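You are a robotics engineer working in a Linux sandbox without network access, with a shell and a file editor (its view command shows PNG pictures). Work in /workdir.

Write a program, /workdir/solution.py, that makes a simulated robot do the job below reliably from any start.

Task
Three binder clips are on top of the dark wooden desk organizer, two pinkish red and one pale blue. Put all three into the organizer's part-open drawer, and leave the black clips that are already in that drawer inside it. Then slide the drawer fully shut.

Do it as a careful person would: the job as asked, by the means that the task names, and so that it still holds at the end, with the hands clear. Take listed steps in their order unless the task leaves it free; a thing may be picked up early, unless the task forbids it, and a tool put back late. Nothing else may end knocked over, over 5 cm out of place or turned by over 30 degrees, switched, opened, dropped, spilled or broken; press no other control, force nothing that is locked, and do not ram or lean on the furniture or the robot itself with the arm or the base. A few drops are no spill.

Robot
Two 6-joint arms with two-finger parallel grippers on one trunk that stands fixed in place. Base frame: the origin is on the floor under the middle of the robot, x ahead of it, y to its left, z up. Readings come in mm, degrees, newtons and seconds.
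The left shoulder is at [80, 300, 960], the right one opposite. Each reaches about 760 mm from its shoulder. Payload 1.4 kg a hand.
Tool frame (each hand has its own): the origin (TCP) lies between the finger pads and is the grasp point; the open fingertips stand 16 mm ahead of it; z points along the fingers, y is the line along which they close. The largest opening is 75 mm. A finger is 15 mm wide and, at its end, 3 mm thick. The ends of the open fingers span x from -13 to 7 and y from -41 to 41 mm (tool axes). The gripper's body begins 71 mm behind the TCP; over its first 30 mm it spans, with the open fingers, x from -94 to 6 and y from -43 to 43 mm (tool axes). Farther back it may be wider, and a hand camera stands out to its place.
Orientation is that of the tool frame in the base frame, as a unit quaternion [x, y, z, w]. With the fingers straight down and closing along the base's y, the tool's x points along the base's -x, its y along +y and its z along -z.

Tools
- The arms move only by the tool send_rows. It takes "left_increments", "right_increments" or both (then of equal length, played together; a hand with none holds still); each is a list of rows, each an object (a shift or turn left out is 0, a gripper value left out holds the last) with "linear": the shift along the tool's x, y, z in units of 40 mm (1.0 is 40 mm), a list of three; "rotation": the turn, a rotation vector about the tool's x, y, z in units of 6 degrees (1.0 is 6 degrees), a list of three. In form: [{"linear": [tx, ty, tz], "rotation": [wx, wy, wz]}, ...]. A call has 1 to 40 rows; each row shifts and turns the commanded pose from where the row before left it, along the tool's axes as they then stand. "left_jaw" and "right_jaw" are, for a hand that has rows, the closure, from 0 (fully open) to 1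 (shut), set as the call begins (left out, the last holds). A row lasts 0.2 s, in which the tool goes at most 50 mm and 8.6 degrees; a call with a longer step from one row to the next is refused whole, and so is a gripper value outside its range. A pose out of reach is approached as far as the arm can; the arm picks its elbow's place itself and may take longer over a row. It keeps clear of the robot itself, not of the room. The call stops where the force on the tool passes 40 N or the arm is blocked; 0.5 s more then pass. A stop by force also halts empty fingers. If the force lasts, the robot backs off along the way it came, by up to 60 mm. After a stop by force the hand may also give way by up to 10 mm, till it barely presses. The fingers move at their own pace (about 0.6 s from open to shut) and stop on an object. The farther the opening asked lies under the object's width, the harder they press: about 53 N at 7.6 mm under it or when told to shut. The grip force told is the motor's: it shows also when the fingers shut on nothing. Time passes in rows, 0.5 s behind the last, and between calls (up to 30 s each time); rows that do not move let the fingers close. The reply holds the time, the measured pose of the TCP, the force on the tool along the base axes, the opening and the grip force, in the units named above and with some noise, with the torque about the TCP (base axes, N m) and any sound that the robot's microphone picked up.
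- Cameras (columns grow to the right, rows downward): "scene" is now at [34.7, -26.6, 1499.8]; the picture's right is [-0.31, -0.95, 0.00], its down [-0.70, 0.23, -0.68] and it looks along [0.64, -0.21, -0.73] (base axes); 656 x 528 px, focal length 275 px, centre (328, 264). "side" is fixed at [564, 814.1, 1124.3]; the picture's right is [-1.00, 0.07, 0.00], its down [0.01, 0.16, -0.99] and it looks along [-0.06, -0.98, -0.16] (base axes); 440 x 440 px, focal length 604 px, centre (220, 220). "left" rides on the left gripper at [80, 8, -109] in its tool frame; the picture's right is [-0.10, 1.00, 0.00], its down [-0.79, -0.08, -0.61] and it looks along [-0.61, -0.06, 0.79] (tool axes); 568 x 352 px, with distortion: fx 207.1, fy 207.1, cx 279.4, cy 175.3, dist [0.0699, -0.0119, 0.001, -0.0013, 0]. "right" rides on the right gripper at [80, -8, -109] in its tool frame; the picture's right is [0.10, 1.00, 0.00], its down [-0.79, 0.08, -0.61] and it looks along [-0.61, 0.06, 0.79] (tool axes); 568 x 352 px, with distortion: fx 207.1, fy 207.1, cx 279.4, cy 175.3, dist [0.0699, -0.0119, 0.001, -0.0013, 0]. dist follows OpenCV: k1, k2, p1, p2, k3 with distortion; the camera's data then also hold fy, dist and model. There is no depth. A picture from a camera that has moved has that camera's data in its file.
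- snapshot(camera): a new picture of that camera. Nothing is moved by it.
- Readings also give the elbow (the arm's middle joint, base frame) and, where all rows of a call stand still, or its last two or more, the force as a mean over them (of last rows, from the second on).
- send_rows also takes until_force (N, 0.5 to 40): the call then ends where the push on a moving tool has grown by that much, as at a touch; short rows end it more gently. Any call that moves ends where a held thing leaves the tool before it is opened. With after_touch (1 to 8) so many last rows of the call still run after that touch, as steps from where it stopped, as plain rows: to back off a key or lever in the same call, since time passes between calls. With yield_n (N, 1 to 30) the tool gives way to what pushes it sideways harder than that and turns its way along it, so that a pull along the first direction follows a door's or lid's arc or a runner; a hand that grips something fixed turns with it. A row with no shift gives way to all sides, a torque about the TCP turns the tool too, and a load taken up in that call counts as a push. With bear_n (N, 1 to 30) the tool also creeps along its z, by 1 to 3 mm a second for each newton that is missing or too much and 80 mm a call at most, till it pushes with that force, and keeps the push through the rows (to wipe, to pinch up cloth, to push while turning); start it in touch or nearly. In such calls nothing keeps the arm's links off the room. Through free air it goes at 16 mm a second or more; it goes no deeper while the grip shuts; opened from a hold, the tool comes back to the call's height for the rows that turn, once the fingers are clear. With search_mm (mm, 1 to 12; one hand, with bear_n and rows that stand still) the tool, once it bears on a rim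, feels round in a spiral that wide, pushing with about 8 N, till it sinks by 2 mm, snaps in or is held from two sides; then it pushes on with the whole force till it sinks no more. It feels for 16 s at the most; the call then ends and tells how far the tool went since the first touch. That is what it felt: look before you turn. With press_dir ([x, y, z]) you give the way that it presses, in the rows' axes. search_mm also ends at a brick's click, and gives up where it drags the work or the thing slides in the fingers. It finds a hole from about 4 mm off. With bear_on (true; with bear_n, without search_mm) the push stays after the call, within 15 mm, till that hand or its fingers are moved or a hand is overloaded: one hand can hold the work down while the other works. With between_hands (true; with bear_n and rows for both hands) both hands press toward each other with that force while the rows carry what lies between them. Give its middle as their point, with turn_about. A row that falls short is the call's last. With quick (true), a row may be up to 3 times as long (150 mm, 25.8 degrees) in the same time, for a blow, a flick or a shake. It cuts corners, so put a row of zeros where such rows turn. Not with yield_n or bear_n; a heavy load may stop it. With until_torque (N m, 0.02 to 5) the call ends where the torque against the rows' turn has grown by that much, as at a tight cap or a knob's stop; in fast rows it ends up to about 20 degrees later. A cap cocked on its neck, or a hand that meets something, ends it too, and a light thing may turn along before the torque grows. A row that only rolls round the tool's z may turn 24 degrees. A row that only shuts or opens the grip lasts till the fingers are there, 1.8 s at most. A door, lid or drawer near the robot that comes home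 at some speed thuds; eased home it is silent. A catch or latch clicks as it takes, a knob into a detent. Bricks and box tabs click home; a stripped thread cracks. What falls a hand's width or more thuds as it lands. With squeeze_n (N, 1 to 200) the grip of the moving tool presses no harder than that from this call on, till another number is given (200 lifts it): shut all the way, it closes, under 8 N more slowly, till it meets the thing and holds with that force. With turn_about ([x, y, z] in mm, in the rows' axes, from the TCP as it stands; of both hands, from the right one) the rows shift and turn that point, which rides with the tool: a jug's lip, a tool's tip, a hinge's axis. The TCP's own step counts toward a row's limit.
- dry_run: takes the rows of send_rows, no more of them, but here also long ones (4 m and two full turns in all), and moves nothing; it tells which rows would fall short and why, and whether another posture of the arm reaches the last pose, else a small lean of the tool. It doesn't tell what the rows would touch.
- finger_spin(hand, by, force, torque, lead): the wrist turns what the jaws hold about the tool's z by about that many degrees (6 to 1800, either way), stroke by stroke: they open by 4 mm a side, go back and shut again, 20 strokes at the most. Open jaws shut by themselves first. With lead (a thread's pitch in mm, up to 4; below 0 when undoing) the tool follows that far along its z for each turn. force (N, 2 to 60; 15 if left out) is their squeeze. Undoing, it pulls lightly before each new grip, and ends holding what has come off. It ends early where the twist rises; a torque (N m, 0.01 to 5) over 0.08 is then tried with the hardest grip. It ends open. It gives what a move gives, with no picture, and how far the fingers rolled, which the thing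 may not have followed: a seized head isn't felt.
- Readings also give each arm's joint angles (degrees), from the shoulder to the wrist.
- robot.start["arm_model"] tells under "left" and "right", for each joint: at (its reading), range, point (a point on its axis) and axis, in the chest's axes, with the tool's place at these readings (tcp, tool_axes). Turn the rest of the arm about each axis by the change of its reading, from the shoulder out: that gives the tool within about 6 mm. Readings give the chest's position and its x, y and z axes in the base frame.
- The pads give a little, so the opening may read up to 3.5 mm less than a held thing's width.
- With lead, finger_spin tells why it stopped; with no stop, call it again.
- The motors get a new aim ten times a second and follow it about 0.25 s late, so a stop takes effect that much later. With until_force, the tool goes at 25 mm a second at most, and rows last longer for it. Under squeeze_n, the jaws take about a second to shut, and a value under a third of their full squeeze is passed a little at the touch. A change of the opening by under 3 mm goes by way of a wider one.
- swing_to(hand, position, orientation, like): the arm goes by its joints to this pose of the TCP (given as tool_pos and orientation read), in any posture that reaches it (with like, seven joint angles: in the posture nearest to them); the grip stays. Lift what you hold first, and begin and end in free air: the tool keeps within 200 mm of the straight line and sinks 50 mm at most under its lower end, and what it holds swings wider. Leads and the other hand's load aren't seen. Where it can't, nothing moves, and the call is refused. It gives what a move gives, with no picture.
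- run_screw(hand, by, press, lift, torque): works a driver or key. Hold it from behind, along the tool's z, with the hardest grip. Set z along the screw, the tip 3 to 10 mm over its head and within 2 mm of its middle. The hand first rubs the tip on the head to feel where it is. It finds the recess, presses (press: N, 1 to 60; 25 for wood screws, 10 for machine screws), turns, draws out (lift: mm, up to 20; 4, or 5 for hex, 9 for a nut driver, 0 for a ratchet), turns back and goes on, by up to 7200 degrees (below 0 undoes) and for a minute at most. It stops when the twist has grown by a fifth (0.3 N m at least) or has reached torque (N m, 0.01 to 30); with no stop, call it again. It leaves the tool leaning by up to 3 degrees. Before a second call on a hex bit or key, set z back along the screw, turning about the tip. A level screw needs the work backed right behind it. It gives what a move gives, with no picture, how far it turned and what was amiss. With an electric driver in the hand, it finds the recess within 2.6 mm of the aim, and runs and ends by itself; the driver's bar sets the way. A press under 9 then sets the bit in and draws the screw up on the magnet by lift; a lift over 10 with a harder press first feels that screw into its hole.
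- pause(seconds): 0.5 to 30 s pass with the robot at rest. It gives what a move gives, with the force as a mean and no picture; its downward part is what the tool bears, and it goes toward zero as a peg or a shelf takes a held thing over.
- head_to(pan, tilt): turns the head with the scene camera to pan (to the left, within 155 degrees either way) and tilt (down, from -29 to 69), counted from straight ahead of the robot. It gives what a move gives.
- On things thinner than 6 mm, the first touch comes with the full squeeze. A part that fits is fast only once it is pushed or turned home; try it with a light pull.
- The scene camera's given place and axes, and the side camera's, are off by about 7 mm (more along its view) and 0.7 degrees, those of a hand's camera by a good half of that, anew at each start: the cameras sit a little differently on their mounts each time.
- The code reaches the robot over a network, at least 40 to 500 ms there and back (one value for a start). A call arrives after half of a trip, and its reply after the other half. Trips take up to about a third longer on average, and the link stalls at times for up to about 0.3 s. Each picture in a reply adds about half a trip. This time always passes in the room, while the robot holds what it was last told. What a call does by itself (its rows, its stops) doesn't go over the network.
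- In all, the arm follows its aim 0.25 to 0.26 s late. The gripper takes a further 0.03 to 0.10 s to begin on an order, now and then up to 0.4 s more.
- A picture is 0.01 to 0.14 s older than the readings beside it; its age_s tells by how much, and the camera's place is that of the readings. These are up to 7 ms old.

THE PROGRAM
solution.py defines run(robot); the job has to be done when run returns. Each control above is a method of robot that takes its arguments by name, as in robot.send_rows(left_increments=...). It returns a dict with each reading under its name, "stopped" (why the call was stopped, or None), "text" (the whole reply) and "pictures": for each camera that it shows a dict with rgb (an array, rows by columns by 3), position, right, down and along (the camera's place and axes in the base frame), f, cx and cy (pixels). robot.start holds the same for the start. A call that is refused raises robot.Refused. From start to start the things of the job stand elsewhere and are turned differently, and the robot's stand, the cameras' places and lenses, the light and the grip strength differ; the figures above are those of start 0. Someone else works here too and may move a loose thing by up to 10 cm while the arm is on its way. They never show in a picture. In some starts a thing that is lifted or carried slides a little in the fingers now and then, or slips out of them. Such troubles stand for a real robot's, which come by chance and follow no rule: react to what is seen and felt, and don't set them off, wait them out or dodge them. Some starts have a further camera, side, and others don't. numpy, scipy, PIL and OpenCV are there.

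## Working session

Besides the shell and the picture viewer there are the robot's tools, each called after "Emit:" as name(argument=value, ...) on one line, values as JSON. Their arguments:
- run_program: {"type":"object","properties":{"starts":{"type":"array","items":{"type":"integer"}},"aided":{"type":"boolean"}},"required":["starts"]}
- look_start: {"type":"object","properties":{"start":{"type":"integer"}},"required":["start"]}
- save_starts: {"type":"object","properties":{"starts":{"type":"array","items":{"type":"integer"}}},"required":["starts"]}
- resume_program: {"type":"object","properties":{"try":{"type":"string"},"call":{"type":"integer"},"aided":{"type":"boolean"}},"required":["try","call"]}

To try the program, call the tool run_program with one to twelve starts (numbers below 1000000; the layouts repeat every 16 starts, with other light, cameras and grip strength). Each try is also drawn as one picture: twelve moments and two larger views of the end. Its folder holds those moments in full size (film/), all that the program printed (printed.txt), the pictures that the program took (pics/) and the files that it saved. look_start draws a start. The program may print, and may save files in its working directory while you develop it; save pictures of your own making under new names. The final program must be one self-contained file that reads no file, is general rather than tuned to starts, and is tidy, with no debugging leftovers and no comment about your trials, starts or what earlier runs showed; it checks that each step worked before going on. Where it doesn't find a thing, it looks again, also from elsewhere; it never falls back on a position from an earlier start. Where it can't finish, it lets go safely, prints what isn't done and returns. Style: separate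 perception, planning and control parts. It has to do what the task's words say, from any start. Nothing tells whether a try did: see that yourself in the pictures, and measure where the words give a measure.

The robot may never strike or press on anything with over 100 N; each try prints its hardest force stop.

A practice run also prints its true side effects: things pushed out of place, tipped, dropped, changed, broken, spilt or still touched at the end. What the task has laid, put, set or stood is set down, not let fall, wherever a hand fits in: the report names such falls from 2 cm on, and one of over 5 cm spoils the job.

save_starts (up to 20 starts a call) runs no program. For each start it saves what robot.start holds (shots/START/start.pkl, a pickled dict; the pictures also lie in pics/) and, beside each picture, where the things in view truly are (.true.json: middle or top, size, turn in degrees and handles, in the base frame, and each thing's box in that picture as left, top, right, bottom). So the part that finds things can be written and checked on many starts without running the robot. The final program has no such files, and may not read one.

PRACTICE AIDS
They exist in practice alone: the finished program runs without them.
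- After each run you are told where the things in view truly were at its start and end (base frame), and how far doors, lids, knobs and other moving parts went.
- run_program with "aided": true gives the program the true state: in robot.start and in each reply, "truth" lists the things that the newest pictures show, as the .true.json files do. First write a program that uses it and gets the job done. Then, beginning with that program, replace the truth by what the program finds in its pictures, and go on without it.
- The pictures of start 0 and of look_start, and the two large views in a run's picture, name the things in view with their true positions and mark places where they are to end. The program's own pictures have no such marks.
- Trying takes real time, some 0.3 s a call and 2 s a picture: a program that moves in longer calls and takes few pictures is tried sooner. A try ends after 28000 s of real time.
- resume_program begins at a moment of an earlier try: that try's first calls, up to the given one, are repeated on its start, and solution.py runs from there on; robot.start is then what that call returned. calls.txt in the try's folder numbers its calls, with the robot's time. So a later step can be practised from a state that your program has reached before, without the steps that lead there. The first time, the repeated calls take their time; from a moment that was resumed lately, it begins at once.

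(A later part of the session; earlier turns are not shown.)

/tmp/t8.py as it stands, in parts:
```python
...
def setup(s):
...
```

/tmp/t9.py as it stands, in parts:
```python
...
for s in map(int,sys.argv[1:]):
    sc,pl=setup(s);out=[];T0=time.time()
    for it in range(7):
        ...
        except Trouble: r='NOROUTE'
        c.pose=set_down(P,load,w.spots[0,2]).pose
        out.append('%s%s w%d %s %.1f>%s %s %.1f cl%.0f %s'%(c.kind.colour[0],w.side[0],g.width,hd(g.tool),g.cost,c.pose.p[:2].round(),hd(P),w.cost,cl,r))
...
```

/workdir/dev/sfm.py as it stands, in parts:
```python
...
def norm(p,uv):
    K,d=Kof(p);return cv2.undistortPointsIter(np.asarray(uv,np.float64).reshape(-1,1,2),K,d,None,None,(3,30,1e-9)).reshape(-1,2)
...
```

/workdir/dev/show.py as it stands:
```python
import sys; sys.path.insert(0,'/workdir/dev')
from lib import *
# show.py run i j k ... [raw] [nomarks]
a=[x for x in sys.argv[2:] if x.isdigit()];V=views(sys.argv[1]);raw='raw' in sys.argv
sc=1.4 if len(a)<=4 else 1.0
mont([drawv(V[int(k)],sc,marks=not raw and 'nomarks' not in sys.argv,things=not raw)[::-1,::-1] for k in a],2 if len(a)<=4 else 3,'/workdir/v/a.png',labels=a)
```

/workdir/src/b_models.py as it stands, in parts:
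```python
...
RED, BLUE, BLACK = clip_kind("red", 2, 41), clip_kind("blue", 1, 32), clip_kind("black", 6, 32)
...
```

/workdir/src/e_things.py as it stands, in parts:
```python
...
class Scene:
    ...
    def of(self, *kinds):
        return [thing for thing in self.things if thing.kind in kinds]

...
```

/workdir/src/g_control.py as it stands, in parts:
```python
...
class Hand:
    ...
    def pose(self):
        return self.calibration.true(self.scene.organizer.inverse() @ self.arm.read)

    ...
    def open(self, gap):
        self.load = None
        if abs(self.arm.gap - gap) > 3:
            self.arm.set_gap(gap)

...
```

Emit:
run_program(starts=[20,21,26,23], aided=true)

```text
start 20: the program ran to its end; ended at 680 s after 163 calls; force stops 0; side effects: none; picture: runs/011_start20/film.png
truly, at the start (base frame, mm): binder clip middle [629.0, 80.0, 858.0], turned -54.0 degrees; clip drawer top [618.0, -171.0, 766.0], turned -92.0 degrees; binder clip middle [745.0, 218.0, 858.0], turned -149.0 degrees; binder clip middle [702.0, 64.0, 858.0], turned -104.0 degrees; clip drawer middle [589.0, -170.0, 782.0], slid to 80.0 (shut 0.0, open 110.0); glasses case lid middle [657.0, -127.0, 870.0], turned to -0.0 degrees (shut 0.0, open 100.0); binder clip middle [613.0, -81.0, 784.0], turned -90.0 degrees; glasses case middle [657.0, -127.0, 850.0], turned -88.0 degrees; binder clip middle [610.0, -201.0, 784.0], turned -10.0 degrees
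truly, at the end (base frame, mm): binder clip middle [666.0, -267.0, 784.0], turned -95.0 degrees; binder clip middle [667.0, -148.0, 784.0], turned 177.0 degrees; binder clip middle [689.0, -75.0, 784.0], turned -91.0 degrees; clip drawer middle [669.0, -172.0, 782.0], slid to 0.0 (shut 0.0, open 110.0)
truly, parts that move: clip drawer slides from 0 (shut) to 110 (open) mm: 80 at the start, -0 to 106.2 on the way, 0 at the end; glasses case lid turns from 0 (shut) to 100 (open) degrees: -0 at the start, -0 to -0 on the way, -0 at the end; stamp drawer slides from 0 (shut) to 110 (open) mm: 0 at the start, 0 to 0 on the way, 0 at the end; writing board slides from 0 (shut) to 300 (open) mm: 0 at the start, 0 to 0 on the way, 0 at the end; berry box wall-side flap turns from -88 (shut) to 175 (open) degrees: 22 at the start, 22 to 22 on the way, 22 at the end
Trying again: a clip is not where it was seen.
Trying again: the right hand's camera doesn't make out the organizer.
Done: the three clips are in the drawer and it is shut.

start 21: the program ran to its end; ended at 289 s after 73 calls; force stops 0; side effects: none; picture: runs/011_start21/film.png
truly, at the start (base frame, mm): binder clip middle [668.0, 134.0, 858.0], turned -175.0 degrees; clip drawer top [568.0, -221.0, 766.0], turned -92.0 degrees; binder clip middle [583.0, 33.0, 858.0], turned -96.0 degrees; binder clip middle [723.0, 84.0, 858.0], turned 144.0 degrees; clip drawer middle [539.0, -220.0, 782.0], slid to 80.0 (shut 0.0, open 110.0); glasses case lid middle [607.0, -177.0, 870.0], turned to -0.0 degrees (shut 0.0, open 100.0); binder clip middle [563.0, -131.0, 784.0], turned -90.0 degrees; glasses case middle [607.0, -177.0, 850.0], turned -88.0 degrees; binder clip middle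 [560.0, -251.0, 784.0], turned -10.0 degrees; binder clip middle [582.0, -191.0, 784.0], turned -50.0 degrees
truly, at the end (base frame, mm): binder clip middle [530.0, -316.0, 784.0], turned 90.0 degrees; clip drawer top [568.0, -221.0, 766.0], turned -92.0 degrees; binder clip middle [544.0, -204.0, 784.0], turned -92.0 degrees; binder clip middle [723.0, 84.0, 858.0], turned 144.0 degrees; clip drawer middle [539.0, -220.0, 782.0], slid to 80.0 (shut 0.0, open 110.0); glasses case lid middle [607.0, -177.0, 870.0], turned to -0.0 degrees (shut 0.0, open 100.0); glasses case middle [607.0, -177.0, 850.0], turned -88.0 degrees; binder clip middle [560.0, -251.0, 784.0], turned -10.0 degrees; binder clip middle [582.0, -191.0, 784.0], turned -50.0 degrees; binder clip middle [563.0, -131.0, 784.0], turned -90.0 degrees; knitted hat middle [762.0, -252.0, 876.0]; binder clip middle [579.0, -311.0, 784.0], turned 30.0 degrees
truly, parts that move: clip drawer slides from 0 (shut) to 110 (open) mm: 80 at the start, 80 to 80 on the way, 80 at the end; glasses case lid turns from 0 (shut) to 100 (open) degrees: -0 at the start, -0 to -0 on the way, -0 at the end; stamp drawer slides from 0 (shut) to 110 (open) mm: 0 at the start, 0 to 0 on the way, 0 at the end; berry box wall-side flap turns from -88 (shut) to 175 (open) degrees: 22 at the start, 22 to 22 on the way, 22 at the end; writing board slides from 0 (shut) to 300 (open) mm: 0 at the start, 0 to 0 on the way, 0 at the end
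Trying again: no hand has a way to move the clips that are left.
Trying again: no hand has a way to move the clips that are left.
Trying again: no hand has a way to move the clips that are left.
Trying again: no hand has a way to move the clips that are left.
Trying again: no hand has a way to move the clips that are left.
Trying again: no hand has a way to move the clips that are left.
Trying again: no hand has a way to move the clips that are left.
Trying again: no hand has a way to move the clips that are left.
Trying again: no hand has a way to move the clips that are left.
ct(scene,*a)
                                                                                ~~~^^^^^^^^^^
  File "solution.py", line 1335, in choose_transfer
    raise Trouble("no hand has a way to move the clips that are left")
<run_path>.Trouble: no hand has a way to move the clips that are left

start 26: the program ran to its end; ended at 448 s after 119 calls; force stops 0; side effects: none; picture: runs/011_start26/film.png
truly, at the start (base frame, mm): binder clip middle [718.0, 227.0, 858.0], turned -158.0 degrees; clip drawer top [568.0, -171.0, 766.0], turned -92.0 degrees; binder clip middle [648.0, 231.0, 858.0], turned 178.0 degrees; binder clip middle [695.0, 84.0, 858.0], turned -28.0 degrees; clip drawer middle [539.0, -170.0, 782.0], slid to 80.0 (shut 0.0, open 110.0); binder clip middle [579.0, -261.0, 784.0], turned 30.0 degrees; binder clip middle [560.0, -201.0, 784.0], turned -10.0 degrees; binder clip middle [582.0, -141.0, 784.0], turned -50.0 degrees; glasses case lid middle [607.0, -127.0, 870.0], turned to -0.0 degrees (shut 0.0, open 100.0); glasses case middle [607.0, -127.0, 850.0], turned -88.0 degrees; binder clip middle [563.0, -81.0, 784.0], turned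 -90.0 degrees; staple remover middle [641.0, -457.0, 800.0], turned -160.0 degrees; composition book middle [665.0, -425.0, 770.0], turned -91.0 degrees; spiral notebook middle [660.0, -442.0, 756.0], turned -88.0 degrees; pencil middle [736.0, -375.0, 853.0], turned -83.0 degrees; pen middle [731.0, -408.0, 849.0], turned -107.0 degrees
truly, at the end (base frame, mm): binder clip middle [624.0, -167.0, 784.0], turned 176.0 degrees; binder clip middle [625.0, -118.0, 784.0], turned 162.0 degrees; binder clip middle [612.0, -255.0, 784.0], turned -6.0 degrees; clip drawer middle [619.0, -172.0, 782.0], slid to 0.0 (shut 0.0, open 110.0); staple remover middle [641.0, -457.0, 800.0], turned -160.0 degrees; glasses case lid middle [607.0, -127.0, 870.0], turned to -0.0 degrees (shut 0.0, open 100.0)
truly, parts that move: clip drawer slides from 0 (shut) to 110 (open) mm: 80 at the start, -0 to 80 on the way, 0 at the end; glasses case lid turns from 0 (shut) to 100 (open) degrees: -0 at the start, -0 to -0 on the way, -0 at the end; stamp drawer slides from 0 (shut) to 110 (open) mm: 0 at the start, 0 to 0 on the way, 0 at the end; berry box wall-side flap turns from -88 (shut) to 175 (open) degrees: 22 at the start, 22 to 22 on the way, 22 at the end; writing board slides from 0 (shut) to 300 (open) mm: 0 at the start, 0 to 0 on the way, 0 at the end; berry box rear flap turns from -88 (shut) to 175 (open) degrees: -0 at the start, -0 to -0 on the way, -0 at the end
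Done: the three clips are in the drawer and it is shut.

start 23: the program ran to its end; ended at 396 s after 107 calls; force stops 0; side effects: none; picture: runs/011_start23/film.png
truly, at the start (base frame, mm): binder clip middle [693.0, 62.0, 858.0], turned 107.0 degrees; clip drawer top [568.0, -221.0, 766.0], turned -92.0 degrees; binder clip middle [582.0, 160.0, 858.0], turned 108.0 degrees; binder clip middle [612.0, 19.0, 858.0], turned -155.0 degrees; clip drawer middle [539.0, -220.0, 782.0], slid to 80.0 (shut 0.0, open 110.0); glasses case lid middle [607.0, -177.0, 870.0], turned to -0.0 degrees (shut 0.0, open 100.0); glasses case middle [607.0, -177.0, 850.0], turned -88.0 degrees; binder clip middle [563.0, -131.0, 784.0], turned -90.0 degrees; binder clip middle [560.0, -251.0, 784.0], turned -10.0 degrees; binder clip middle [582.0, -191.0, 784.0], turned -50.0 degrees; binder clip middle [579.0, -311.0, 784.0], turned 30.0 degrees; desk organizer middle [655.0, -73.0, 798.0], turned -92.0 degrees
truly, at the end (base frame, mm): binder clip middle [539.0, -203.0, 784.0], turned -1.0 degrees; clip drawer top [568.0, -221.0, 766.0], turned -92.0 degrees; binder clip middle [532.0, -313.0, 784.0], turned 89.0 degrees; binder clip middle [532.0, -155.0, 784.0], turned -176.0 degrees; clip drawer middle [539.0, -220.0, 782.0], slid to 80.2 (shut 0.0, open 110.0); glasses case lid middle [607.0, -177.0, 870.0], turned to -0.0 degrees (shut 0.0, open 100.0); glasses case middle [607.0, -177.0, 850.0], turned -88.0 degrees; binder clip middle [560.0, -251.0, 784.0], turned -10.0 degrees; binder clip middle [582.0, -191.0, 784.0], turned -50.0 degrees; binder clip middle [563.0, -131.0, 784.0], turned -90.0 degrees; binder clip middle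 [578.0, -311.0, 784.0], turned 30.0 degrees; desk organizer middle [655.0, -73.0, 798.0], turned -92.0 degrees; knitted hat middle [762.0, -252.0, 876.0]; pencil middle [735.0, -425.0, 853.0], turned -83.0 degrees; pen middle [730.0, -458.0, 849.0], turned -107.0 degrees; diskette box middle [812.0, -235.0, 794.0], turned -90.0 degrees
truly, parts that move: clip drawer slides from 0 (shut) to 110 (open) mm: 80 at the start, 79.9 to 80.2 on the way, 80.2 at the end; glasses case lid turns from 0 (shut) to 100 (open) degrees: -0 at the start, -0 to -0 on the way, -0 at the end; stamp drawer slides from 0 (shut) to 110 (open) mm: 0 at the start, 0 to 0 on the way, 0 at the end; writing board slides from 0 (shut) to 300 (open) mm: 0 at the start, 0 to 0 on the way, 0 at the end
Trying again: no hand has a way to move the clips that are left.
Trying again: no hand has a way to move the clips that are left.
Trying again: no hand has a way to move the clips that are left.
Trying again: no hand has a way to move the clips that are left.
Trying again: no hand has a way to move the clips that are left.
Trying again: no hand has a way to move the clips that are left.
Trying again: no hand has a way to move the clips that are left.
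Trying again: no hand has a way to move the clips that are left.
Trying again: no hand has a way to move the clips that are left.
ct(scene,*a)
                                                                                ~~~^^^^^^^^^^
  File "solution.py", line 1335, in choose_transfer
    raise Trouble("no hand has a way to move the clips that are left")
<run_path>.Trouble: no hand has a way to move the clips that are left
```

```bash
cd /workdir; grep -v '^   go\|^  open' runs/011_start20/trace.txt | cut -c1-260
```

```text
scene [693.5 -19.5 845.8] op 81 gre[ -48 -105    0] y94 d5.3, red[-81 103   0] y124 d5.6, red[-6 88  0] y77 d6.5, blu[ 32 243   0] y35 d5.2 hat [(array([  17., -313.,    5.]), array([165., -47.,  80.]))]
V0 right [-247.1 -147.8  155. ] h4 t20 sup 0.78/282 op 80.5 corr [-14.4   0.8   4.1] | gre[ -49 -128    0] y92 d3.8, bla[ -71 -120  -74] y132 d3.2, bla[ -71 -241  -74] y26 d3.3, bla[-94 -60 -74] y94 d3.5, bla[ -94 -180  -74] y170 d3.9, red[-82 100   0] y119 d3
V1 right [-179.  -178.9   77.3] h60 t14 sup 0.59/203 op 80.3 corr [-4.5 -1.9  5.7] | bla[ -90 -182  -74] y-7 d2.6, bla[-89 -58 -74] y92 d2.9, bla[ -69 -120  -74] y135 d2.9, bla[ -69 -243  -74] y33 d3.5
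V2 left [-214.5  196.8  155.3] h-7 t18 sup 0.67/260 op 79.9 corr [-0.9 14.4 -4.1] | gre[-52 -90   0] y94 d2.9, bla[ -96 -166  -74] y167 d3.4, bla[ -73 -228  -74] y37 d4.5, bla[ -74 -109  -74] y137 d4.7, red[-82 110   0] y120 d2.7, red[-13  94   0] y80 d3.2, bl
SCENE gre[-52 -90   0] y94 d2.9, red[-82 110   0] y120 d2.7, red[-13  94   0] y80 d3.2, blu[ 22 244   0] y39 d5.1, bla[ -74 -109  -74] y137 d4.7, bla[ -73 -228  -74] y37 d4.5, bla[-89 -58 -74] y92 d2.9, bla[ -96 -166  -74] y167 d3.4
PLAN right red[-82 110   0] y120 d2.7 (0, 16.0, 32, 10, 0.8) [-91.  105.3  34.8] h30 t58 2.6 -> [-117.8 -244.6  -32.5] h-3 t45 5.0 9s
V3 right [-89.  103.9  87.6] h30 t57 sup 0.86/133 op 79.9 corr [ 1.6 -1.4 -9.7] | red[-80 101   0] y124 d1.9, red[-6 88  0] y79 d2.6, blu[ 29 243   0] y41 d6.1
V4 right [-89.9  96.5  52.5] h34 t57 sup 0.82/201 op 79.9 corr [-1.6  2.2 -1.5] | 
  GRIP gap 16.0 [-86.9  94.1  33.1] h34 t57
  setting [-117.4 -244.7  -34.3] h-3 t45 clear 5.3 fall 3.0
V5 right [-144.5 -244.6   38.9] h-3 t44 sup 0.62/217 op 79.6 corr [-1.8 -0.5 -0.6] | gre[-52 -90   0] y94 d2.9, bla[ -41 -112  -74] y95 d3.4, bla[ -41 -242  -74] y90 d3.5, bla[-29 -23 -74] y150 d7.2, blu[ -76 -288    0] y7 d5.4
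  setting [-117.4 -244.7  -34.3] h-3 t45 clear 5.2 fall 3.0
V6 right [-126.6 -243.2   -5.7] h-3 t45 sup 0.51/241 op 79.5 corr [-0.3  0.5 -0.8] | 
V7 right [-144.9 -245.2   52.3] h-3 t44 sup 0.59/190 op 79.6 corr [ 0.2 -2.8 -0.7] | blu[ -75 -278    0] y83 d5.2
SCENE gre[-52 -90   0] y94 d2.9, red[-6 88  0] y79 d2.6, blu[ 29 243   0] y41 d6.1, bla[ -74 -109  -74] y137 d4.7, bla[ -73 -228  -74] y37 d4.5, bla[-89 -58 -74] y92 d2.9, bla[ -96 -166  -74] y167 d3.4, bla[ -41 -112  -74] y95 d3.4, bla[ -41 -242  -74] y90 d3.
PLAN right blu[ -75 -278    0] y83 d5.2 (0, 16.0, 32, 10, 0.8) [ -83.5 -276.6   38.5] h-7 t35 0.9 -> [-125.2 -125.7  -31. ] h6 t30 2.6 3s
V8 right [ -94.7 -276.7   96.9] h-7 t35 sup 0.49/94 op 79.6 corr [-2.2 -0.5 -2.1] | gre[ -46 -106    0] y88 d3.2, bla[ -70 -120  -74] y134 d3.7, bla[ -73 -240  -74] y35 d3.8
SCENE gre[ -46 -106    0] y88 d3.2, red[-6 88  0] y79 d2.6, blu[ 29 243   0] y41 d6.1, bla[ -70 -120  -74] y134 d3.7, bla[ -73 -240  -74] y35 d3.8, bla[-89 -58 -74] y92 d2.9, bla[ -96 -166  -74] y167 d3.4, bla[ -41 -112  -74] y95 d3.4, bla[ -41 -242  -74] y90 
PLAN left red[-6 88  0] y79 d2.6 (0, 16.0, 32, 10, 0.8) [-15.7  90.1  35.3] h-11 t55 2.1 -> [-121.9  -54.2  -27.7] h-6 t45 8.4 6s
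V9 left [-14.3  92.7  96.7] h-11 t55 sup 0.44/61 op 79.6 corr [2.  2.5 0.8] | red[-4 91  0] y77 d1.7
V10 left [-14.7  93.9  60.4] h-13 t55 sup 0.75/55 op 79.6 corr [-0.9 -0.   4.6] | 
  GRIP gap 15.8 [-13.9  94.4  31.8] h-13 t55
  setting [-119.2  -54.1  -36. ] h-6 t45 clear 2.2 fall 3.0
V11 left [-150.5  -58.    40.7] h-5 t46 sup 0.70/344 op 79.7 corr [-8.4 -5.5  2.2] | bla[-38 -70 -74] y90 d3.3, bla[-38 -37 -74] y91 d3.6, bla[ -38 -129  -74] y91 d4.7, bla[ -41 -242  -74] y90 d3.5
  setting [-119.2  -54.1  -36. ] h-6 t45 clear 2.2 fall 3.0
V12 left [-129.7  -55.8   -3.2] h-6 t46 sup 0.64/305 op 79.5 corr [-2.1 -2.3  0.1] | 
V13 left [-151.   -43.1   25.1] h-3 t38 sup 0.44/376 op 79.3 corr [-3.7  1.3  0.1] | 
SCENE gre[ -46 -106    0] y88 d3.2, blu[ 29 243   0] y41 d6.1, bla[ -70 -120  -74] y134 d3.7, bla[ -73 -240  -74] y35 d3.8, bla[-89 -58 -74] y92 d2.9, bla[ -96 -166  -74] y167 d3.4, bla[ -38 -129  -74] y91 d4.7, bla[ -41 -242  -74] y90 d3.5, bla[-38 -37 -74] y
PLAN left blu[ 29 243   0] y41 d6.1 (0, 16.0, 32, 10, 0.8) [ 21.  249.7  33.5] h-44 t65 4.3 -> [-70.8  67.1  38.2] h-51 t60 10.9 9s
V14 left [ 18.9 253.4  69.8] h-44 t63 sup 0.60/53 op 79.3 corr [-1.6  1.6  4.8] | blu[ 34 244   0] y35 d3.9
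V15 left [ 18.9 255.5  49.1] h-40 t65 sup 0.43/54 op 79.3 corr [-0.2 -1.   0.8] | 
  GRIP gap 12.1 [ 25.3 252.   33.7] h-39 t65
  setting [-71.7  68.3  38.5] h-51 t60 clear 14.0 fall 3.0
V16 left [-68.9  67.9 105.6] h-51 t60 sup 0.40/67 op 79.4 corr [ 3.1 -0.2 -2.5] | gre[ -46 -106    0] y88 d3.2, bla[ -96 -115  -74] y133 d3.6, bla[-112 -182  -74] y165 d4.7, bla[ -95 -243  -74] y38 d6.0
  setting [-71.7  68.3  38.5] h-51 t60 clear 14.0 fall 3.0
V17 left [-76.   69.3  68.3] h-51 t60 sup 0.56/102 op 79.5 corr [-3.3  1.2  2.2] | 
V18 left [-71.8  68.6 117.7] h-51 t60 sup 0.30/63 op 79.3 corr [-1.1 -0.1 -3.3] | 
SCENE gre[ -46 -106    0] y88 d3.2, bla[ -70 -120  -74] y134 d3.7, bla[ -95 -243  -74] y38 d6.0, bla[-89 -58 -74] y92 d2.9, bla[ -96 -166  -74] y167 d3.4, bla[ -38 -129  -74] y91 d4.7, bla[ -41 -242  -74] y90 d3.5, bla[-38 -37 -74] y91 d3.6, red[-115 -246  -74
PLAN right blu[-65  63   0] y39 d5.0 (1, 19.0, 32, 10, 0.8) [-72.7  56.3  35.3] h39 t55 2.2 -> [-128.3 -134.7  -25.2] h-3 t40 7.9 9s
V19 right [-71.3  57.5  92.7] h39 t55 sup 0.78/128 op 79.3 corr [ 1.8  0.2 -2. ] | blu[-59  57   0] y43 d1.6
V20 right [-67.7  53.5  61.5] h38 t55 sup 0.80/156 op 79.3 corr [-1.7  2.2  0.4] | 
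  GRIP gap 17.4 [-68.1  52.2  33.3] h38 t55
  setting [-128.4 -134.7  -27.1] h-3 t40 clear 4.4 fall 8.0
  LOOK FAILED right log 105
  setting [-69.2  17.5  36.5] h15 t55 clear 14.0 fall 3.0
V21 right [-66.8  16.9 111.5] h15 t56 sup 0.73/84 op 79.3 corr [ 1.2 -1.7 -2.4] | blu[-63 -79  40] y97 d4.4
  setting [-69.2  17.5  36.5] h15 t55 clear 14.0 fall 3.0
V22 right [-68.9  17.9  67.3] h15 t55 sup 0.82/130 op 79.3 corr [ 0.3 -0.5  0.5] | 
V23 right [-69.3  16.2 118.5] h15 t55 sup 0.69/84 op 79.3 corr [-0.9  0.3 -1.1] | blu[-65  30  11]LYING y-37 d3.7
SCENE gre[ -46 -106    0] y88 d3.2, bla[ -70 -120  -74] y134 d3.7, bla[ -95 -243  -74] y38 d6.0, bla[-89 -58 -74] y92 d2.9, bla[ -96 -166  -74] y167 d3.4, bla[ -38 -129  -74] y91 d4.7, bla[ -41 -242  -74] y90 d3.5, bla[-38 -37 -74] y91 d3.6, red[-115 -246  -74
PLAN left blu[-65  30  11]LYING y-37 d3.7 (2, 35.5, 18, 9, 0.7) [-83.4  20.9  18.6] h-37 t48 4.0 -> [-68.2  69.3  22.6] h-51 t50 14.6 5s
V24 left [-84.5  23.4  81.5] h-37 t48 sup 0.45/132 op 79.2 corr [-0.6  3.2  2.7] | gre[ -46 -106    0] y88 d3.2, bla[ -94 -121  -74] y132 d2.7, bla[-115 -181  -74] y170 d2.8, bla[ -95 -244  -74] y34 d3.8, blu[-60  18   0] y17 d2.0
V25 left [-62.2  26.1  92.3] h-58 t58 sup 0.37/78 op 86.1 corr [ 1.7  0.1 -3.1] | gre[ -46 -106    0] y88 d3.2, bla[ -94 -109  -74] y130 d3.0, bla[-111 -171  -74] y1 d3.8, bla[ -95 -244  -74] y34 d3.8, blu[-62  26   0] y19 d1.6
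V26 left [-67.4  33.9  59.1] h-62 t58 sup 0.39/97 op 85.8 corr [-1.2 -1.6  3.5] | 
  GRIP gap 12.0 [-65.7  34.8  37.6] h-61 t58
  setting [-70.6  66.9  41.5] h-51 t55 clear 14.0 fall 3.0
V27 left [-71.8  67.  110.2] h-52 t55 sup 0.42/76 op 85.9 corr [ 0.5 -0.9 -3.5] | gre[ -46 -106    0] y88 d3.2, bla[ -94 -117  -74] y129 d3.6, bla[-112 -180  -74] y170 d4.2, bla[ -95 -244  -74] y34 d3.8, bla[-153 -173  -74] y95 d9.5
  setting [-70.6  66.9  41.5] h-51 t55 clear 14.0 fall 3.0
V28 left [-74.3  67.7  72.9] h-51 t55 sup 0.49/109 op 85.6 corr [-1.3  1.7  4.1] | 
V29 left [-72.7  66.6 127.2] h-51 t55 sup 0.32/68 op 85.7 corr [0.3 0.5 1.3] | 
SCENE gre[ -46 -106    0] y88 d3.2, bla[ -70 -120  -74] y134 d3.7, bla[ -95 -244  -74] y34 d3.8, bla[-89 -58 -74] y92 d2.9, bla[ -96 -166  -74] y167 d3.4, bla[ -38 -129  -74] y91 d4.7, bla[ -41 -242  -74] y90 d3.5, bla[-38 -37 -74] y91 d3.6, red[-115 -246  -74
PLAN right blu[-68  60   0] y39 d5.0 (1, 19.0, 32, 10, 0.8) [-76.   53.4  35.3] h39 t55 2.1 -> [-130.7 -134.7  -30.2] h-3 t40 6.3 10s
V30 right [-73.7  53.4  98.2] h39 t55 sup 0.75/126 op 85.7 corr [ 2.   0.  -0.2] | blu[-61  54   0] y43 d1.6
V31 right [-67.9  47.3  61. ] h38 t55 sup 0.82/154 op 85.7 corr [-1.4  1.9  0. ] | 
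  GRIP gap 17.5 [-66.3  46.1  36.2] h38 t55
  setting [-129.6 -134.7  -29.5] h-3 t40 clear 4.8 fall 3.0
V32 right [-125.7 -133.7   45.4] h-3 t40 sup 0.46/204 op 104.5 corr [2.8 1.6 0. ] | bla[ -91 -119  -74] y132 d1.9, bla[-112 -179  -74] y171 d2.1, bla[ -89 -240  -74] y29 d2.4, bla[-94 -61 -74] y79 d2.6, red[-121  -50  -74] y93 d2.9
  setting [-137.6 -124.7  -29.5] h-3 t40 clear 12.9 fall 3.0
V33 right [-140.  -127.5    3. ] h-3 t40 sup 0.61/339 op 104.5 corr [ 0.7 -2.8  0.7] | 
V34 right [-138.2 -125.1   55.3] h-3 t39 sup 0.59/219 op 105.4 corr [-0.6  1.3 -0.6] | red[-122  -52  -74] y92 d3.3, blu[ -61 -124   40] y90 d7.2
V35 right [-234.3 -151.   151.7] h-0 t20 sup 0.74/292 op 106.8 corr [ 0.2 -0.5  0. ] | gre[-11 -69   0] y-16 d6.0, bla[-112 -179  -74] y171 d2.1, bla[-94 -61 -74] y79 d2.6, bla[ -89 -240  -74] y29 d2.4, bla[ -91 -119  -74] y132 d1.9, bla[-136 -121  -74] y139 d
V36 right [-175.9 -173.5   73.7] h60 t15 sup 0.50/175 op 106.8 corr [-0.4  3.7  0. ] | gre[ -43 -108    0] y87 d6.7, bla[-115 -181  -74] y171 d2.4, bla[ -91 -119  -74] y132 d1.9, bla[ -89 -240  -74] y29 d2.4, bla[-142 -126  -74] y-8 d3.6, bla[-94 -61 -74] y79 
V37 right [-182.1 -168.7   54.2] h-54 t15 sup 0.64/205 op 106.9 corr [-1.7 -3.9 -1.2] | gre[ -53 -109    0] y94 d2.7, bla[ -93 -120  -74] y134 d2.3, bla[-116 -180  -74] y-4 d2.4, bla[-96 -62 -74] y79 d2.8, bla[-140 -122  -74] y160 d3.3, bla[ -89 -240  -74] y29
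V38 right [-192.1 -125.7  129.9] h24 t20 sup 0.60/285 op 107.4 corr [ 1.1 -0.9 -0.8] | gre[ -53 -109    0] y94 d2.7, bla[-115 -180  -74] y173 d2.7, bla[ -93 -120  -74] y134 d2.3, bla[ -89 -240  -74] y29 d2.4, bla[-98 -61 -74] y87 d3.3, bla[-139 -123  -74] y160
V39 left [-211.6  178.8  165.8] h-1 t21 sup 0.70/257 op 106.7 corr [-5.1 -2.1  4.1] | gre[ -49 -104    0] y93 d3.1, bla[-115 -180  -74] y173 d2.7, bla[ -93 -120  -74] y134 d2.3, bla[ -89 -240  -74] y29 d2.4, bla[-139 -123  -74] y160 d3.9, bla[-98 -61 -74] y87 
V40 left [-147.1  146.   116.1] h-20 t29 sup 0.81/296 op 106.7 corr [-3.4  0.3  2.2] | gre[ -48 -103    0] y93 d3.3, bla[ -93 -120  -74] y134 d2.3, bla[-115 -180  -74] y173 d2.7, bla[-142 -126  -74] y3 d3.8, bla[ -89 -240  -74] y29 d2.4, bla[-98 -61 -74] y87 d
V41 right [-172.  -175.2   73.6] h58 t16 sup 0.45/170 op 106.8 corr [0.4 0.3 0.2] | gre[ -32 -108    0] y74 d5.9, bla[-114 -180  -74] y172 d2.3, bla[ -93 -120  -74] y134 d2.3, bla[ -89 -240  -74] y29 d2.4, bla[-141 -125  -74] y173 d3.5, bla[-100  -65  -74] y85
V42 right [-184.7 -167.7   60.5] h-51 t15 sup 0.60/200 op 106.8 corr [-0.7 -2.3 -0.7] | gre[ -52 -107    0] y94 d2.7, bla[ -94 -120  -74] y133 d2.2, bla[-116 -180  -74] y-4 d2.5, bla[-96 -61 -74] y81 d2.9, bla[-140 -122  -74] y158 d3.5, bla[ -89 -240  -74] y29
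V43 right [-238.7 -187.2  -48.4] h0 t60 sup 0.58/196 op 106.7 corr [-0.5  1.4  2. ] | 
V44 right [-122.5 -184.9  -49.9] h0 t60 sup 0.72/258 op 19.5 corr [-1.9  3.1 -0.4] | 
SOUND .0]] head pan, tilt: [0.0, 48.1] heard: thud
V45 right [-234.2 -150.9  151.8] h-1 t21 sup 0.86/268 op -0.3 corr [ 0.5 -2.2 -0.5] | blu[ -46 -177   40] y-4 d4.2
```

```bash
cd /workdir; grep 'SCENE\|PLAN\|GRIP\|SOUND' runs/011_start21/trace.txt | head -12| cut -c1-330; echo; grep 'SCENE\|PLAN\|GRIP\|SOUND' runs/011_start23/trace.txt | head -16| cut -c1-330;  grep ^V runs/011_start23/trace.txt | tail -4 | cut -c1-330; grep 'SOUND' runs/011_start26/trace.txt; cat > dev/errs.py <<'E'
import sys,re,numpy as np
np.set_printoptions(precision=1,suppress=True)
for f in sys.argv[1:]:
    E=[];C=[]
    for l in open(f+'/trace.txt'):
        m=re.match(r'   go (\d+) .*err \[(.*?)\]',l)
        if m: E.append([int(m[1])]+[float(x) for x in m[2].split()])
    E=np.array(E);n=np.linalg.norm(E[:,1:],axis=1);b=E[:,0]>5
    print(f,'long',np.percentile(n[b],[50,90,100]),'z',np.percentile(E[b,3],[0,10,50,90,100]),'short',(~b).sum(),np.percentile(n[~b],[50,90,100]))
E
python3 dev/errs.py runs/010* runs/011*
```

```text
SCENE gre[ -46 -105    0] y92 d3.0, red[  6 208   0] y5 d2.6, red[ 63 160   0] y141 d2.7, blu[-76 103   0] y84 d2.3, bla[ -70 -121  -74] y133 d3.6, bla[ -93 -180  -74] y174 d2.6, bla[ -71 -241  -74] y26 d3.1, bla[-92 -63 -74] y96 d2.8
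PLAN left red[  6 208   0] y5 d2.6 (1, 19.0, 32, 10, 0.8) [ -3.4 207.   36.5] h5 t48 1.5 -> [-72.1  37.1  40. ] h-45 t50 8.1 11s
  GRIP gap 17.0 [ -2.4 205.3  35. ] h7 t50
SCENE gre[ -48 -106    0] y94 d2.7, red[ 64 158   0] y144 d1.7, blu[-76 103   0] y84 d2.3, bla[ -70 -121  -74] y133 d3.6, bla[ -91 -183  -74] y164 d3.0, bla[ -71 -241  -74] y26 d3.1, bla[-92 -63 -74] y96 d2.8, red[-65  29   0] y-45 d5.0
PLAN right red[-65  29   0] y-45 d5.0 (0, 16.0, 32, 10, 0.8) [-71.5  22.9  38.1] h45 t37 1.5 -> [-125.1 -245.3  -30.7] h3 t30 2.3 9s
  GRIP gap 15.6 [-71.9  26.2  36.9] h46 t38
SCENE gre[ -48 -106    0] y94 d2.7, red[ 64 158   0] y144 d1.7, blu[-76 107   0] y84 d1.9, bla[ -70 -120  -74] y133 d2.4, bla[ -91 -180  -74] y-8 d2.4, bla[ -70 -240  -74] y31 d2.2, bla[-93 -62 -74] y94 d2.6, red[-122 -245  -74] y93 d5.0
PLAN right blu[-76 107   0] y84 d1.9 (0, 16.0, 32, 10, 0.8) [-85.4 106.8  36.1] h-1 t50 1.7 -> [-115.1 -135.4  -33.2] h3 t45 3.8 10s
  GRIP gap 12.4 [-84.7 102.2  34.8] h-1 t50
SCENE gre[ -48 -106    0] y94 d2.7, red[ 64 158   0] y144 d1.7, bla[ -57 -130  -74] y133 d4.7, bla[ -91 -180  -74] y-8 d2.4, bla[ -70 -240  -74] y31 d2.2, bla[-93 -62 -74] y94 d2.6, red[-122 -245  -74] y93 d5.0, bla[ -20 -175  -58]LYING y-133 d4.3, bla[ -59 -276  -74] y60 d4.7, blu[-107 -135  -74] y93 d5.0
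SCENE gre[ -48 -106    0] y94 d2.7, red[ 64 158   0] y144 d1.7, bla[ -57 -130  -74] y133 d4.7, bla[ -91 -180  -74] y-8 d2.4, bla[ -70 -240  -74] y31 d2.2, bla[-93 -62 -74] y94 d2.6, red[-122 -245  -74] y93 d5.0, bla[ -20 -175  -58]LYING y-133 d4.3, bla[ -59 -276  -74] y60 d4.7, blu[-107 -135  -74] y93 d5.0
SCENE gre[ -48 -106    0] y94 d2.7, red[ 64 158   0] y144 d1.7, bla[ -57 -130  -74] y133 d4.7, bla[ -91 -180  -74] y-8 d2.4, bla[ -70 -240  -74] y31 d2.2, bla[-93 -62 -74] y94 d2.6, red[-122 -245  -74] y93 d5.0, bla[ -20 -175  -58]LYING y-133 d4.3, bla[ -59 -276  -74] y60 d4.7, blu[-107 -135  -74] y93 d5.0

SCENE gre[ -46 -107    0] y93 d3.2, red[ 34 136   0] y108 d2.6, red[-47  90   0] y31 d2.4, blu[-80 232   0] y110 d2.1, bla[ -71 -241  -74] y26 d2.8, bla[ -70 -122  -74] y136 d4.0, bla[ -92 -179  -74] y173 d2.4, bla[-89 -57 -74] y93 d2.9
PLAN right blu[-80 232   0] y110 d2.1 (0, 16.0, 32, 10, 0.8) [-89.1 227.3  34.4] h25 t60 3.1 -> [-117.4 -245.   -32.4] h0 t45 5.5 11s
  GRIP gap 12.5 [-89.5 228.2  33.9] h26 t60
SCENE gre[ -46 -107    0] y93 d3.2, red[ 34 136   0] y108 d2.6, red[-47  90   0] y31 d2.4, bla[ -50 -243  -74] y90 d3.9, bla[ -70 -122  -74] y136 d4.0, bla[ -92 -179  -74] y173 d2.4, bla[-89 -57 -74] y93 d2.9, bla[ -50 -263  -74] y92 d3.2, bla[ -24 -199  -63]LYING y-94 d3.7, blu[-116 -244  -74] y90 d5.0
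PLAN right red[-47  90   0] y31 d2.4 (1, 19.0, 30, 5, 0.0) [-52.9  86.8  30.2] h31 t45 0.4 -> [-120.  -135.   -36.5] h0 t35 2.3 11s
  GRIP gap 17.3 [-51.   86.1  25. ] h27 t45
SCENE gre[ -46 -107    0] y93 d3.2, red[ 34 138   0] y110 d2.3, bla[ -50 -243  -74] y90 d3.9, bla[ -70 -121  -74] y133 d2.9, bla[ -92 -179  -74] y173 d2.4, bla[-89 -57 -74] y93 d2.9, bla[ -50 -263  -74] y92 d3.2, bla[ -24 -199  -63]LYING y-94 d3.7, blu[-116 -244  -74] y90 d5.0, bla[ -71 -240  -74] y30 d2.8, blu[ -51 -130   56]LY
PLAN left red[ 34 138   0] y110 d2.3 (0, 16.0, 32, 10, 0.8) [ 24.  136.4  34.4] h10 t60 4.0 -> [-69.1  54.1  37.4] h-66 t60 9.2 4s
  GRIP gap 15.9 [ 21.4 132.1  34.6] h6 t60
SCENE gre[-34 -76   0] y112 d5.6, bla[ -50 -243  -74] y90 d3.9, bla[ -70 -121  -74] y133 d2.9, bla[ -92 -179  -74] y173 d2.4, bla[-89 -57 -74] y93 d2.9, bla[ -50 -263  -74] y92 d3.2, bla[ -24 -199  -63]LYING y-94 d3.7, blu[-116 -244  -74] y90 d5.0, bla[ -71 -240  -74] y30 d2.8, red[-123  -86  -74] y0 d5.0, bla[-119 -201  -74] y8
PLAN right red[-62  46   0] y24 d5.0 (1, 19.0, 30, 5, 0.0) [-68.8  44.1  31.1] h19 t38 0.7 -> [-131.5 -125.   -36.6] h0 t30 5.2 11s
  GRIP gap 17.3 [-70.1  33.7  31.8] h16 t37
SCENE gre[-51 -81   0] y94 d2.4, bla[ -50 -243  -74] y90 d3.9, bla[ -71 -120  -74] y132 d2.1, bla[ -92 -180  -74] y-5 d2.4, bla[-92 -61 -74] y92 d3.0, bla[ -50 -263  -74] y92 d3.2, blu[-116 -244  -74] y90 d5.0, bla[ -73 -241  -74] y29 d2.3, red[-123  -86  -74] y0 d5.0, bla[-142 -242  -74] y82 d9.3, blu[   9 -121   40] y88 d5.7, 
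SCENE gre[-51 -81   0] y94 d2.4, bla[ -50 -243  -74] y90 d3.9, bla[ -71 -120  -74] y132 d2.1, bla[ -92 -180  -74] y-5 d2.4, bla[-92 -61 -74] y92 d3.0, bla[ -50 -263  -74] y92 d3.2, blu[-116 -244  -74] y90 d5.0, bla[ -73 -241  -74] y29 d2.3, red[-123  -86  -74] y0 d5.0, bla[-142 -242  -74] y82 d9.3, blu[   9 -121   40] y88 d5.7, 
SCENE gre[-51 -81   0] y94 d2.4, bla[ -50 -243  -74] y90 d3.9, bla[ -71 -120  -74] y132 d2.1, bla[ -92 -180  -74] y-5 d2.4, bla[-92 -61 -74] y92 d3.0, bla[ -50 -263  -74] y92 d3.2, blu[-116 -244  -74] y90 d5.0, bla[ -73 -241  -74] y29 d2.3, red[-123  -86  -74] y0 d5.0, bla[-142 -242  -74] y82 d9.3, blu[   9 -121   40] y88 d5.7, 
SCENE gre[-51 -81   0] y94 d2.4, bla[ -50 -243  -74] y90 d3.9, bla[ -71 -120  -74] y132 d2.1, bla[ -92 -180  -74] y-5 d2.4, bla[-92 -61 -74] y92 d3.0, bla[ -50 -263  -74] y92 d3.2, blu[-116 -244  -74] y90 d5.0, bla[ -73 -241  -74] y29 d2.3, red[-123  -86  -74] y0 d5.0, bla[-142 -242  -74] y82 d9.3, blu[   9 -121   40] y88 d5.7, 
V21 right [-126.2 -131.8   -8.3] h0 t35 sup 0.65/374 op 81.5 corr [-0.7  2.2  0.2] | 
V22 right [-134.9 -136.1   47.2] h1 t35 sup 0.67/281 op 81.1 corr [ 0.1 -2.1 -0.6] | 
V23 right [-151.9 -168.    72.8] h61 t15 sup 0.51/163 op 80.4 corr [-1.4  1.   2.1] | gre[ -21 -190    0] y117 d4.0, bla[ -93 -180  -74] y169 d2.6, bla[-88 -62 -63]LYING y-48 d3.2, bla[ -71 -120  -74] y132 d2.1, bla[ -73 -241  -74] y29 d2.3, red[-109 -132  -74] y3 d4.3, blu[  18 -243   40] y22 d3.7, blu[   9 -196   40] y85 d4.5
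V24 right [-131.5 -151.1   61.1] h-50 t15 sup 0.63/184 op 80.2 corr [-0.7 -2.1  0.6] | gre[-51 -81   0] y94 d2.4, bla[ -92 -180  -74] y-5 d2.4, bla[-118 -243  -74] y-90 d2.8, bla[ -71 -120  -74] y132 d2.1, bla[-92 -61 -74] y92 d3.0, bla[ -73 -241  -74] y29 d2.3, red[-123  -86  -74] y0 d5.0
runs/010_start0 long [2.8 4.4 6.8] z [-4.2 -1.5  0.6  3.5  6.6] short 23 [ 2.4  4.6 10.4]
runs/011_start20 long [ 2.6  6.8 28.5] z [-28.4  -4.1   0.    3.3  14.1] short 14 [ 2.7  5.4 10.5]
runs/011_start21 long [1.7 4.  6.1] z [-5.4 -3.5 -0.6  1.3  4.8] short 8 [0.2 3.7 5.5]
runs/011_start23 long [ 2.1  5.8 11.2] z [-10.7  -5.2  -0.4   1.8   5.8] short 24 [1.8 3.1 4.6]
runs/011_start26 long [2.6 5.  8.2] z [-6.1 -4.7 -0.6  2.3  7.9] short 15 [3.2 4.3 4.5]
```

```bash
cd /workdir; python3 dev/show.py 011_start20 0 2 11 12; grep -A14 '^V12' runs/011_start20/trace.txt | cut -c1-150
```

```text
V12 left [-129.7  -55.8   -3.2] h-6 t46 sup 0.64/305 op 79.5 corr [-2.1 -2.3  0.1] | 
   go 8 [-113.1  -59.6  -21.9] h-8 t47 err [ 6.  -5.5 14.1] gap 15.8 F [-7.  5.  3.]
   go 14 [-110.4  -61.6  -22.8] h-7 t48 err [ 8.8 -7.5 13.3] gap 15.8 F [ 3. -4.  5.]
   go 15 [-112.4  -58.8  -23.7] h-7 t47 err [ 6.7 -4.7 12.3] gap 15.8 F [-4.  4.  4.]
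   go 13 [-113.2  -57.8  -24.3] h-7 t47 err [ 5.9 -3.7 11.7] gap 15.8 F [-7.  6.  4.]
  open 28 -> 27.5 [-124.6  -49.5  -48.2] h-5 t43
   go 15 [-147.3  -44.4   25. ] h-3 t38 err [ -9.2   3.7 -16.8] gap 27.6 F [ 1. -1.  2.]
V13 left [-151.   -43.1   25.1] h-3 t38 sup 0.44/376 op 79.3 corr [-3.7  1.3  0.1] | 
SCENE gre[ -46 -106    0] y88 d3.2, blu[ 29 243   0] y41 d6.1, bla[ -70 -120  -74] y134 d3.7, bla[ -73 -240  -74] y35 d3.8, bla[-89 -58 -74] y92 d2.9,
PLAN left blu[ 29 243   0] y41 d6.1 (0, 16.0, 32, 10, 0.8) [ 21.  249.7  33.5] h-44 t65 4.3 -> [-70.8  67.1  38.2] h-51 t60 10.9 9s
  open 60 -> 59.8 [-150.6  -43.3   27.1] h-3 t38
   go 22 [ 20.5 251.8  65.1] h-44 t63 err [ -0.6   2.1 -28.4] gap 59.8 F [ 0. -1.  0.]
V14 left [ 18.9 253.4  69.8] h-44 t63 sup 0.60/53 op 79.3 corr [-1.6  1.6  4.8] | blu[ 34 244   0] y35 d3.9
  open 60 -> 59.8 [ 18.9 253.4  69.8] h-44 t63
   go 8 [ 19.1 256.5  48.3] h-40 t65 err [ 0.6 -0.5 -7.7] gap 59.8 F [-12.  -1.  -0.]
```

View /workdir/v/a.png

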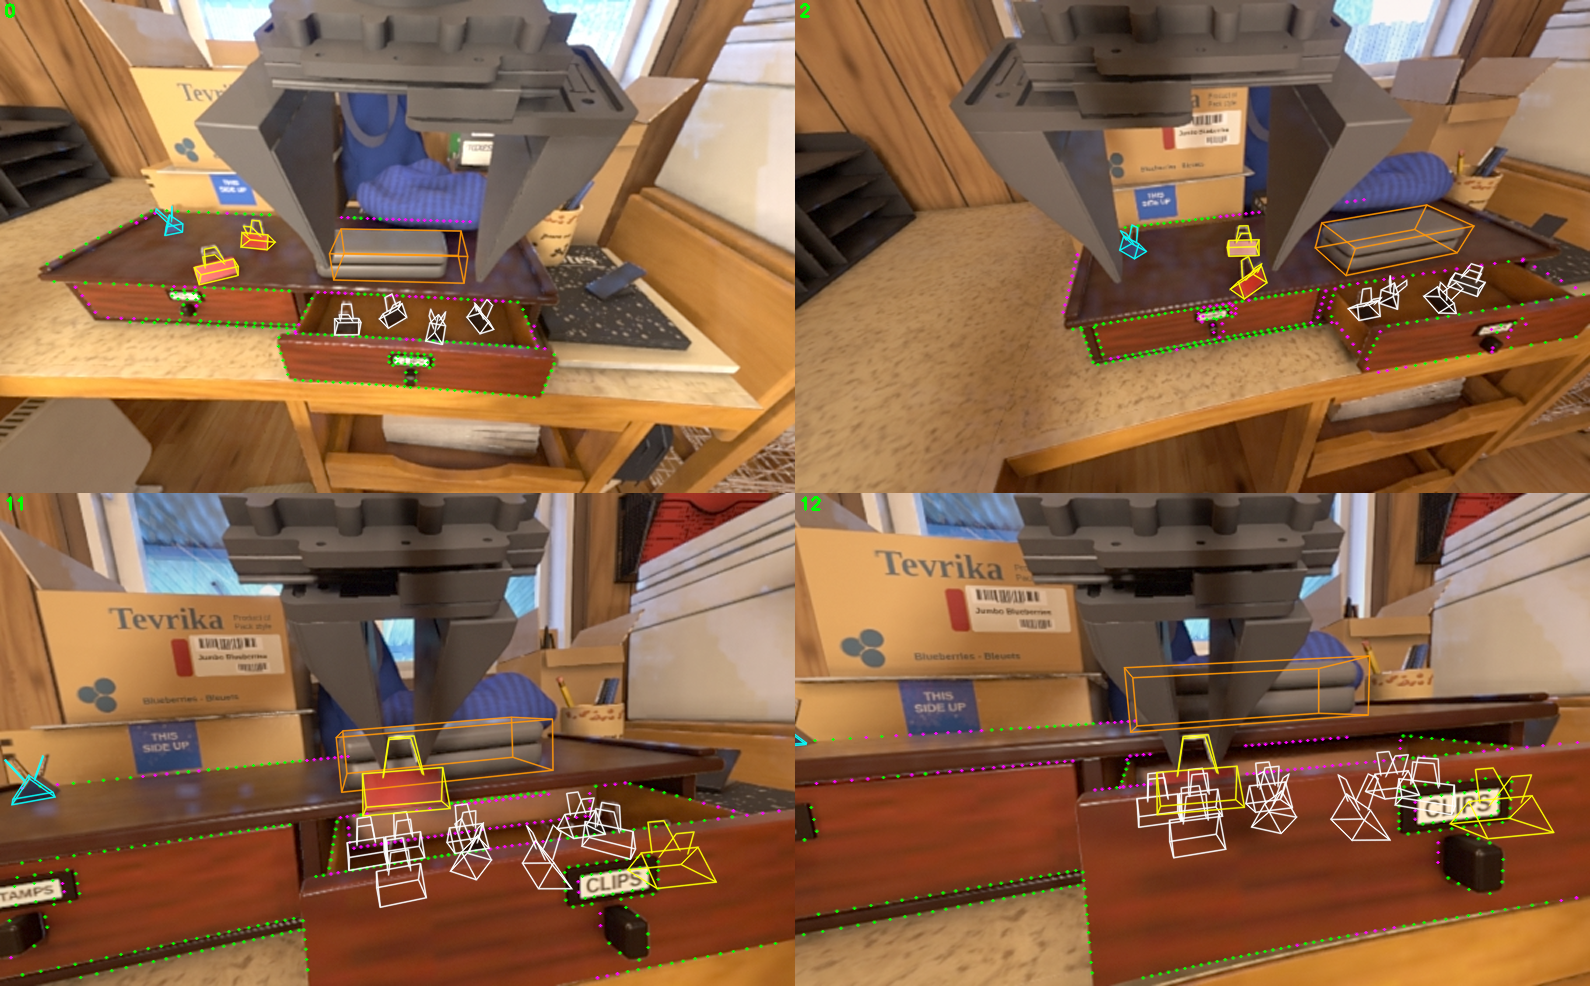

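```bash
cd /workdir; sed -i 's/set_down(/at_rest(/' /tmp/t9.py; python3 - <<'E'
s=open('/tmp/t9.py').read()
s=s.replace("sc,pl=setup(s);out","sc,pl=setup(s);sc.opening=104.\n    for c in sc.of(BLACK): c.pose.p[0]-=24\n    out")
s=s.replace("'\\n   '.join","' | '.join").replace("cl,r))","cl,''))")
open('/tmp/t10.py','w').write(s)
E
export OMP_NUM_THREADS=1; (python3 /tmp/t10.py 0 1 2 3 4 5 6 7 > /tmp/o1 2>&1 &  python3 /tmp/t10.py 8 9 10 11 12 13 14 15 > /tmp/o2 2>&1; wait); cat /tmp/o1 /tmp/o2
```

```text
0 51s rl w19 [-0 37] 0.9>[-134 -110] [-81  50] 3.7 cl8  | rr w19 [51 43] 0.3>[-142 -225] [ 0 35] 1.5 cl9  | bl w19 [-40  53] 1.4>[-148  -65] [ 0 40] 6.4 cl3 
1 36s rr w16 [73 55] 2.2>[-135 -245] [ 3 45] 3.8 cl8  | rl w16 [-43  48] 1.6>[-128 -104] [-39  45] 6.0 cl5  | br w19 [47 45] 2.2>[-148 -154] [-15  30] 5.4 cl7 
2 23s bl w19 [-3 32] 0.0>[-134 -105] [-6 35] 2.2 cl7  | rl w16 [-36  55] 2.8>[-136 -141] [-78  45] 5.0 cl8  | rl w16 [-46  55] 2.2>[-120 -224] [-42  50] 5.6 cl6 
3 31s rl w19 [11 48] 1.5>[-135 -106] [-81  50] 4.2 cl6  | br w19 [11 53] 1.1>[-136 -225] [ 0 40] 2.9 cl9  | rl w16 [-34  55] 4.7>[-149  -55] [ 0 40] 8.9 cl9 
4 29s rr w16 [38 58] 2.4>[-136 -225] [-3 45] 4.3 cl9  | rl w16 [-12  58] 2.4>[-125 -103] [-51  50] 6.6 cl5  | bl w19 [18 58] 5.1>[-120 -144] [-42  55] 10.9 cl4 
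5 57s rl w19 [ 7 48] 1.3>[-130 -108] [-75  55] 5.7 cl4  | br w16 [ 1 50] 1.7>[-135 -225] [-6 40] 2.6 cl12  | rl w19 [-24  58] 4.6>[-66  46] [-57  55] 10.5 cl14  | rr w16 [33 38] 0.9>[-150 -165] [ 3 30] 3.1 cl7 
6 32s bl w19 [-23  40] 0.1>[-137 -105] [-6 35] 1.9 cl9  | rl w19 [10 38] 0.9>[-130 -145] [-24  40] 3.9 cl5  | rl w19 [-3 55] 2.1>[-128 -214] [-42  50] 6.4 cl5 
7 58s bl w19 [-65  40] 1.1>[-130 -109] [-75  50] 5.7 cl5  | rr w19 [27 48] 0.5>[-140 -225] [-6 35] 2.2 cl9  | rl w16 [ 9 60] 3.6>[-50  30] [-57  60] 9.0 cl14  | rr w19 [33 38] 0.4>[-146 -155] [ 3 30] 4.5 cl3 
8 53s rr w19 [33 60] 2.7>[-142 -225] [ 3 40] 5.4 cl10  | rr w16 [ 7 48] 1.4>[-134 -135] [ 3 40] 2.5 cl12  | br w16 [18 58] 2.6>[-140  -86] [12 45] 7.1 cl7 
9 21s rr w16 [33 45] 2.4>[-133 -225] [ 0 40] 3.1 cl11  | rl w16 [-17  55] 2.0>[-136 -101] [-72  45] 4.8 cl7  | bl w19 [-37  55] 3.7>[-130 -142] [-45  45] 7.1 cl6 
10 64s bl w19 [-0 37] 0.9>[-135 -108] [-81  45] 3.8 cl8  | rl w19 [-26  52] 1.4>[-64  45] [21 55] 6.8 cl14  | rr w19 [21 42] 0.4>[-142 -225] [ 0 35] 1.5 cl9  | rl w19 [19 53] 1.8>[-64  45] [21 55] 7.1 cl14  | rr w19 [21 42] 0.4>[-146 -155] [ 0 35] 5.0 cl2 
11 18s bl w16 [-3 40] 0.9>[-133 -105] [-15  35] 2.2 cl11  | rl w19 [-40  50] 0.9>[-133 -145] [-6 45] 5.1 cl3  | rl w16 [ 4 50] 1.5>[-119 -225] [-42  50] 5.3 cl5 
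12 36s rl w16 [-10  33] 0.8>[-142  -55] [ 0 35] 4.0 cl6  | bl w16 [-11  40] 0.9>[-127 -105] [-36  40] 3.5 cl7  | rr w16 [42 42] 3.2>[-138 -245] [ 0 35] 3.7 cl13 
13 45s br w19 [35 53] 1.2>[-136 -225] [ 0 40] 3.0 cl9  | rl w19 [ 4 53] 1.9>[-135 -104] [-81  50] 4.6 cl6  | rl w19 [14 55] 2.4>[-115 -145] [-18  55] 8.0 cl3 
14 27s rl w19 [-0 48] 1.4>[-131 -106] [-75  50] 5.0 cl5  | bl w16 [-15  37] 0.9>[-144  -55] [-3 35] 4.2 cl6  | rl w16 [-8 38] 0.9>[-125 -151] [-75  55] 7.6 cl5 
15 34s bl w16 [11 40] 0.9>[-133 -105] [-15  35] 2.2 cl11  | rl w16 [16 53] 1.9>[-132 -142] [-78  45] 4.1 cl8  | rl w19 [27 55] 2.9>[-128 -214] [-42  50] 7.2 cl5 
```

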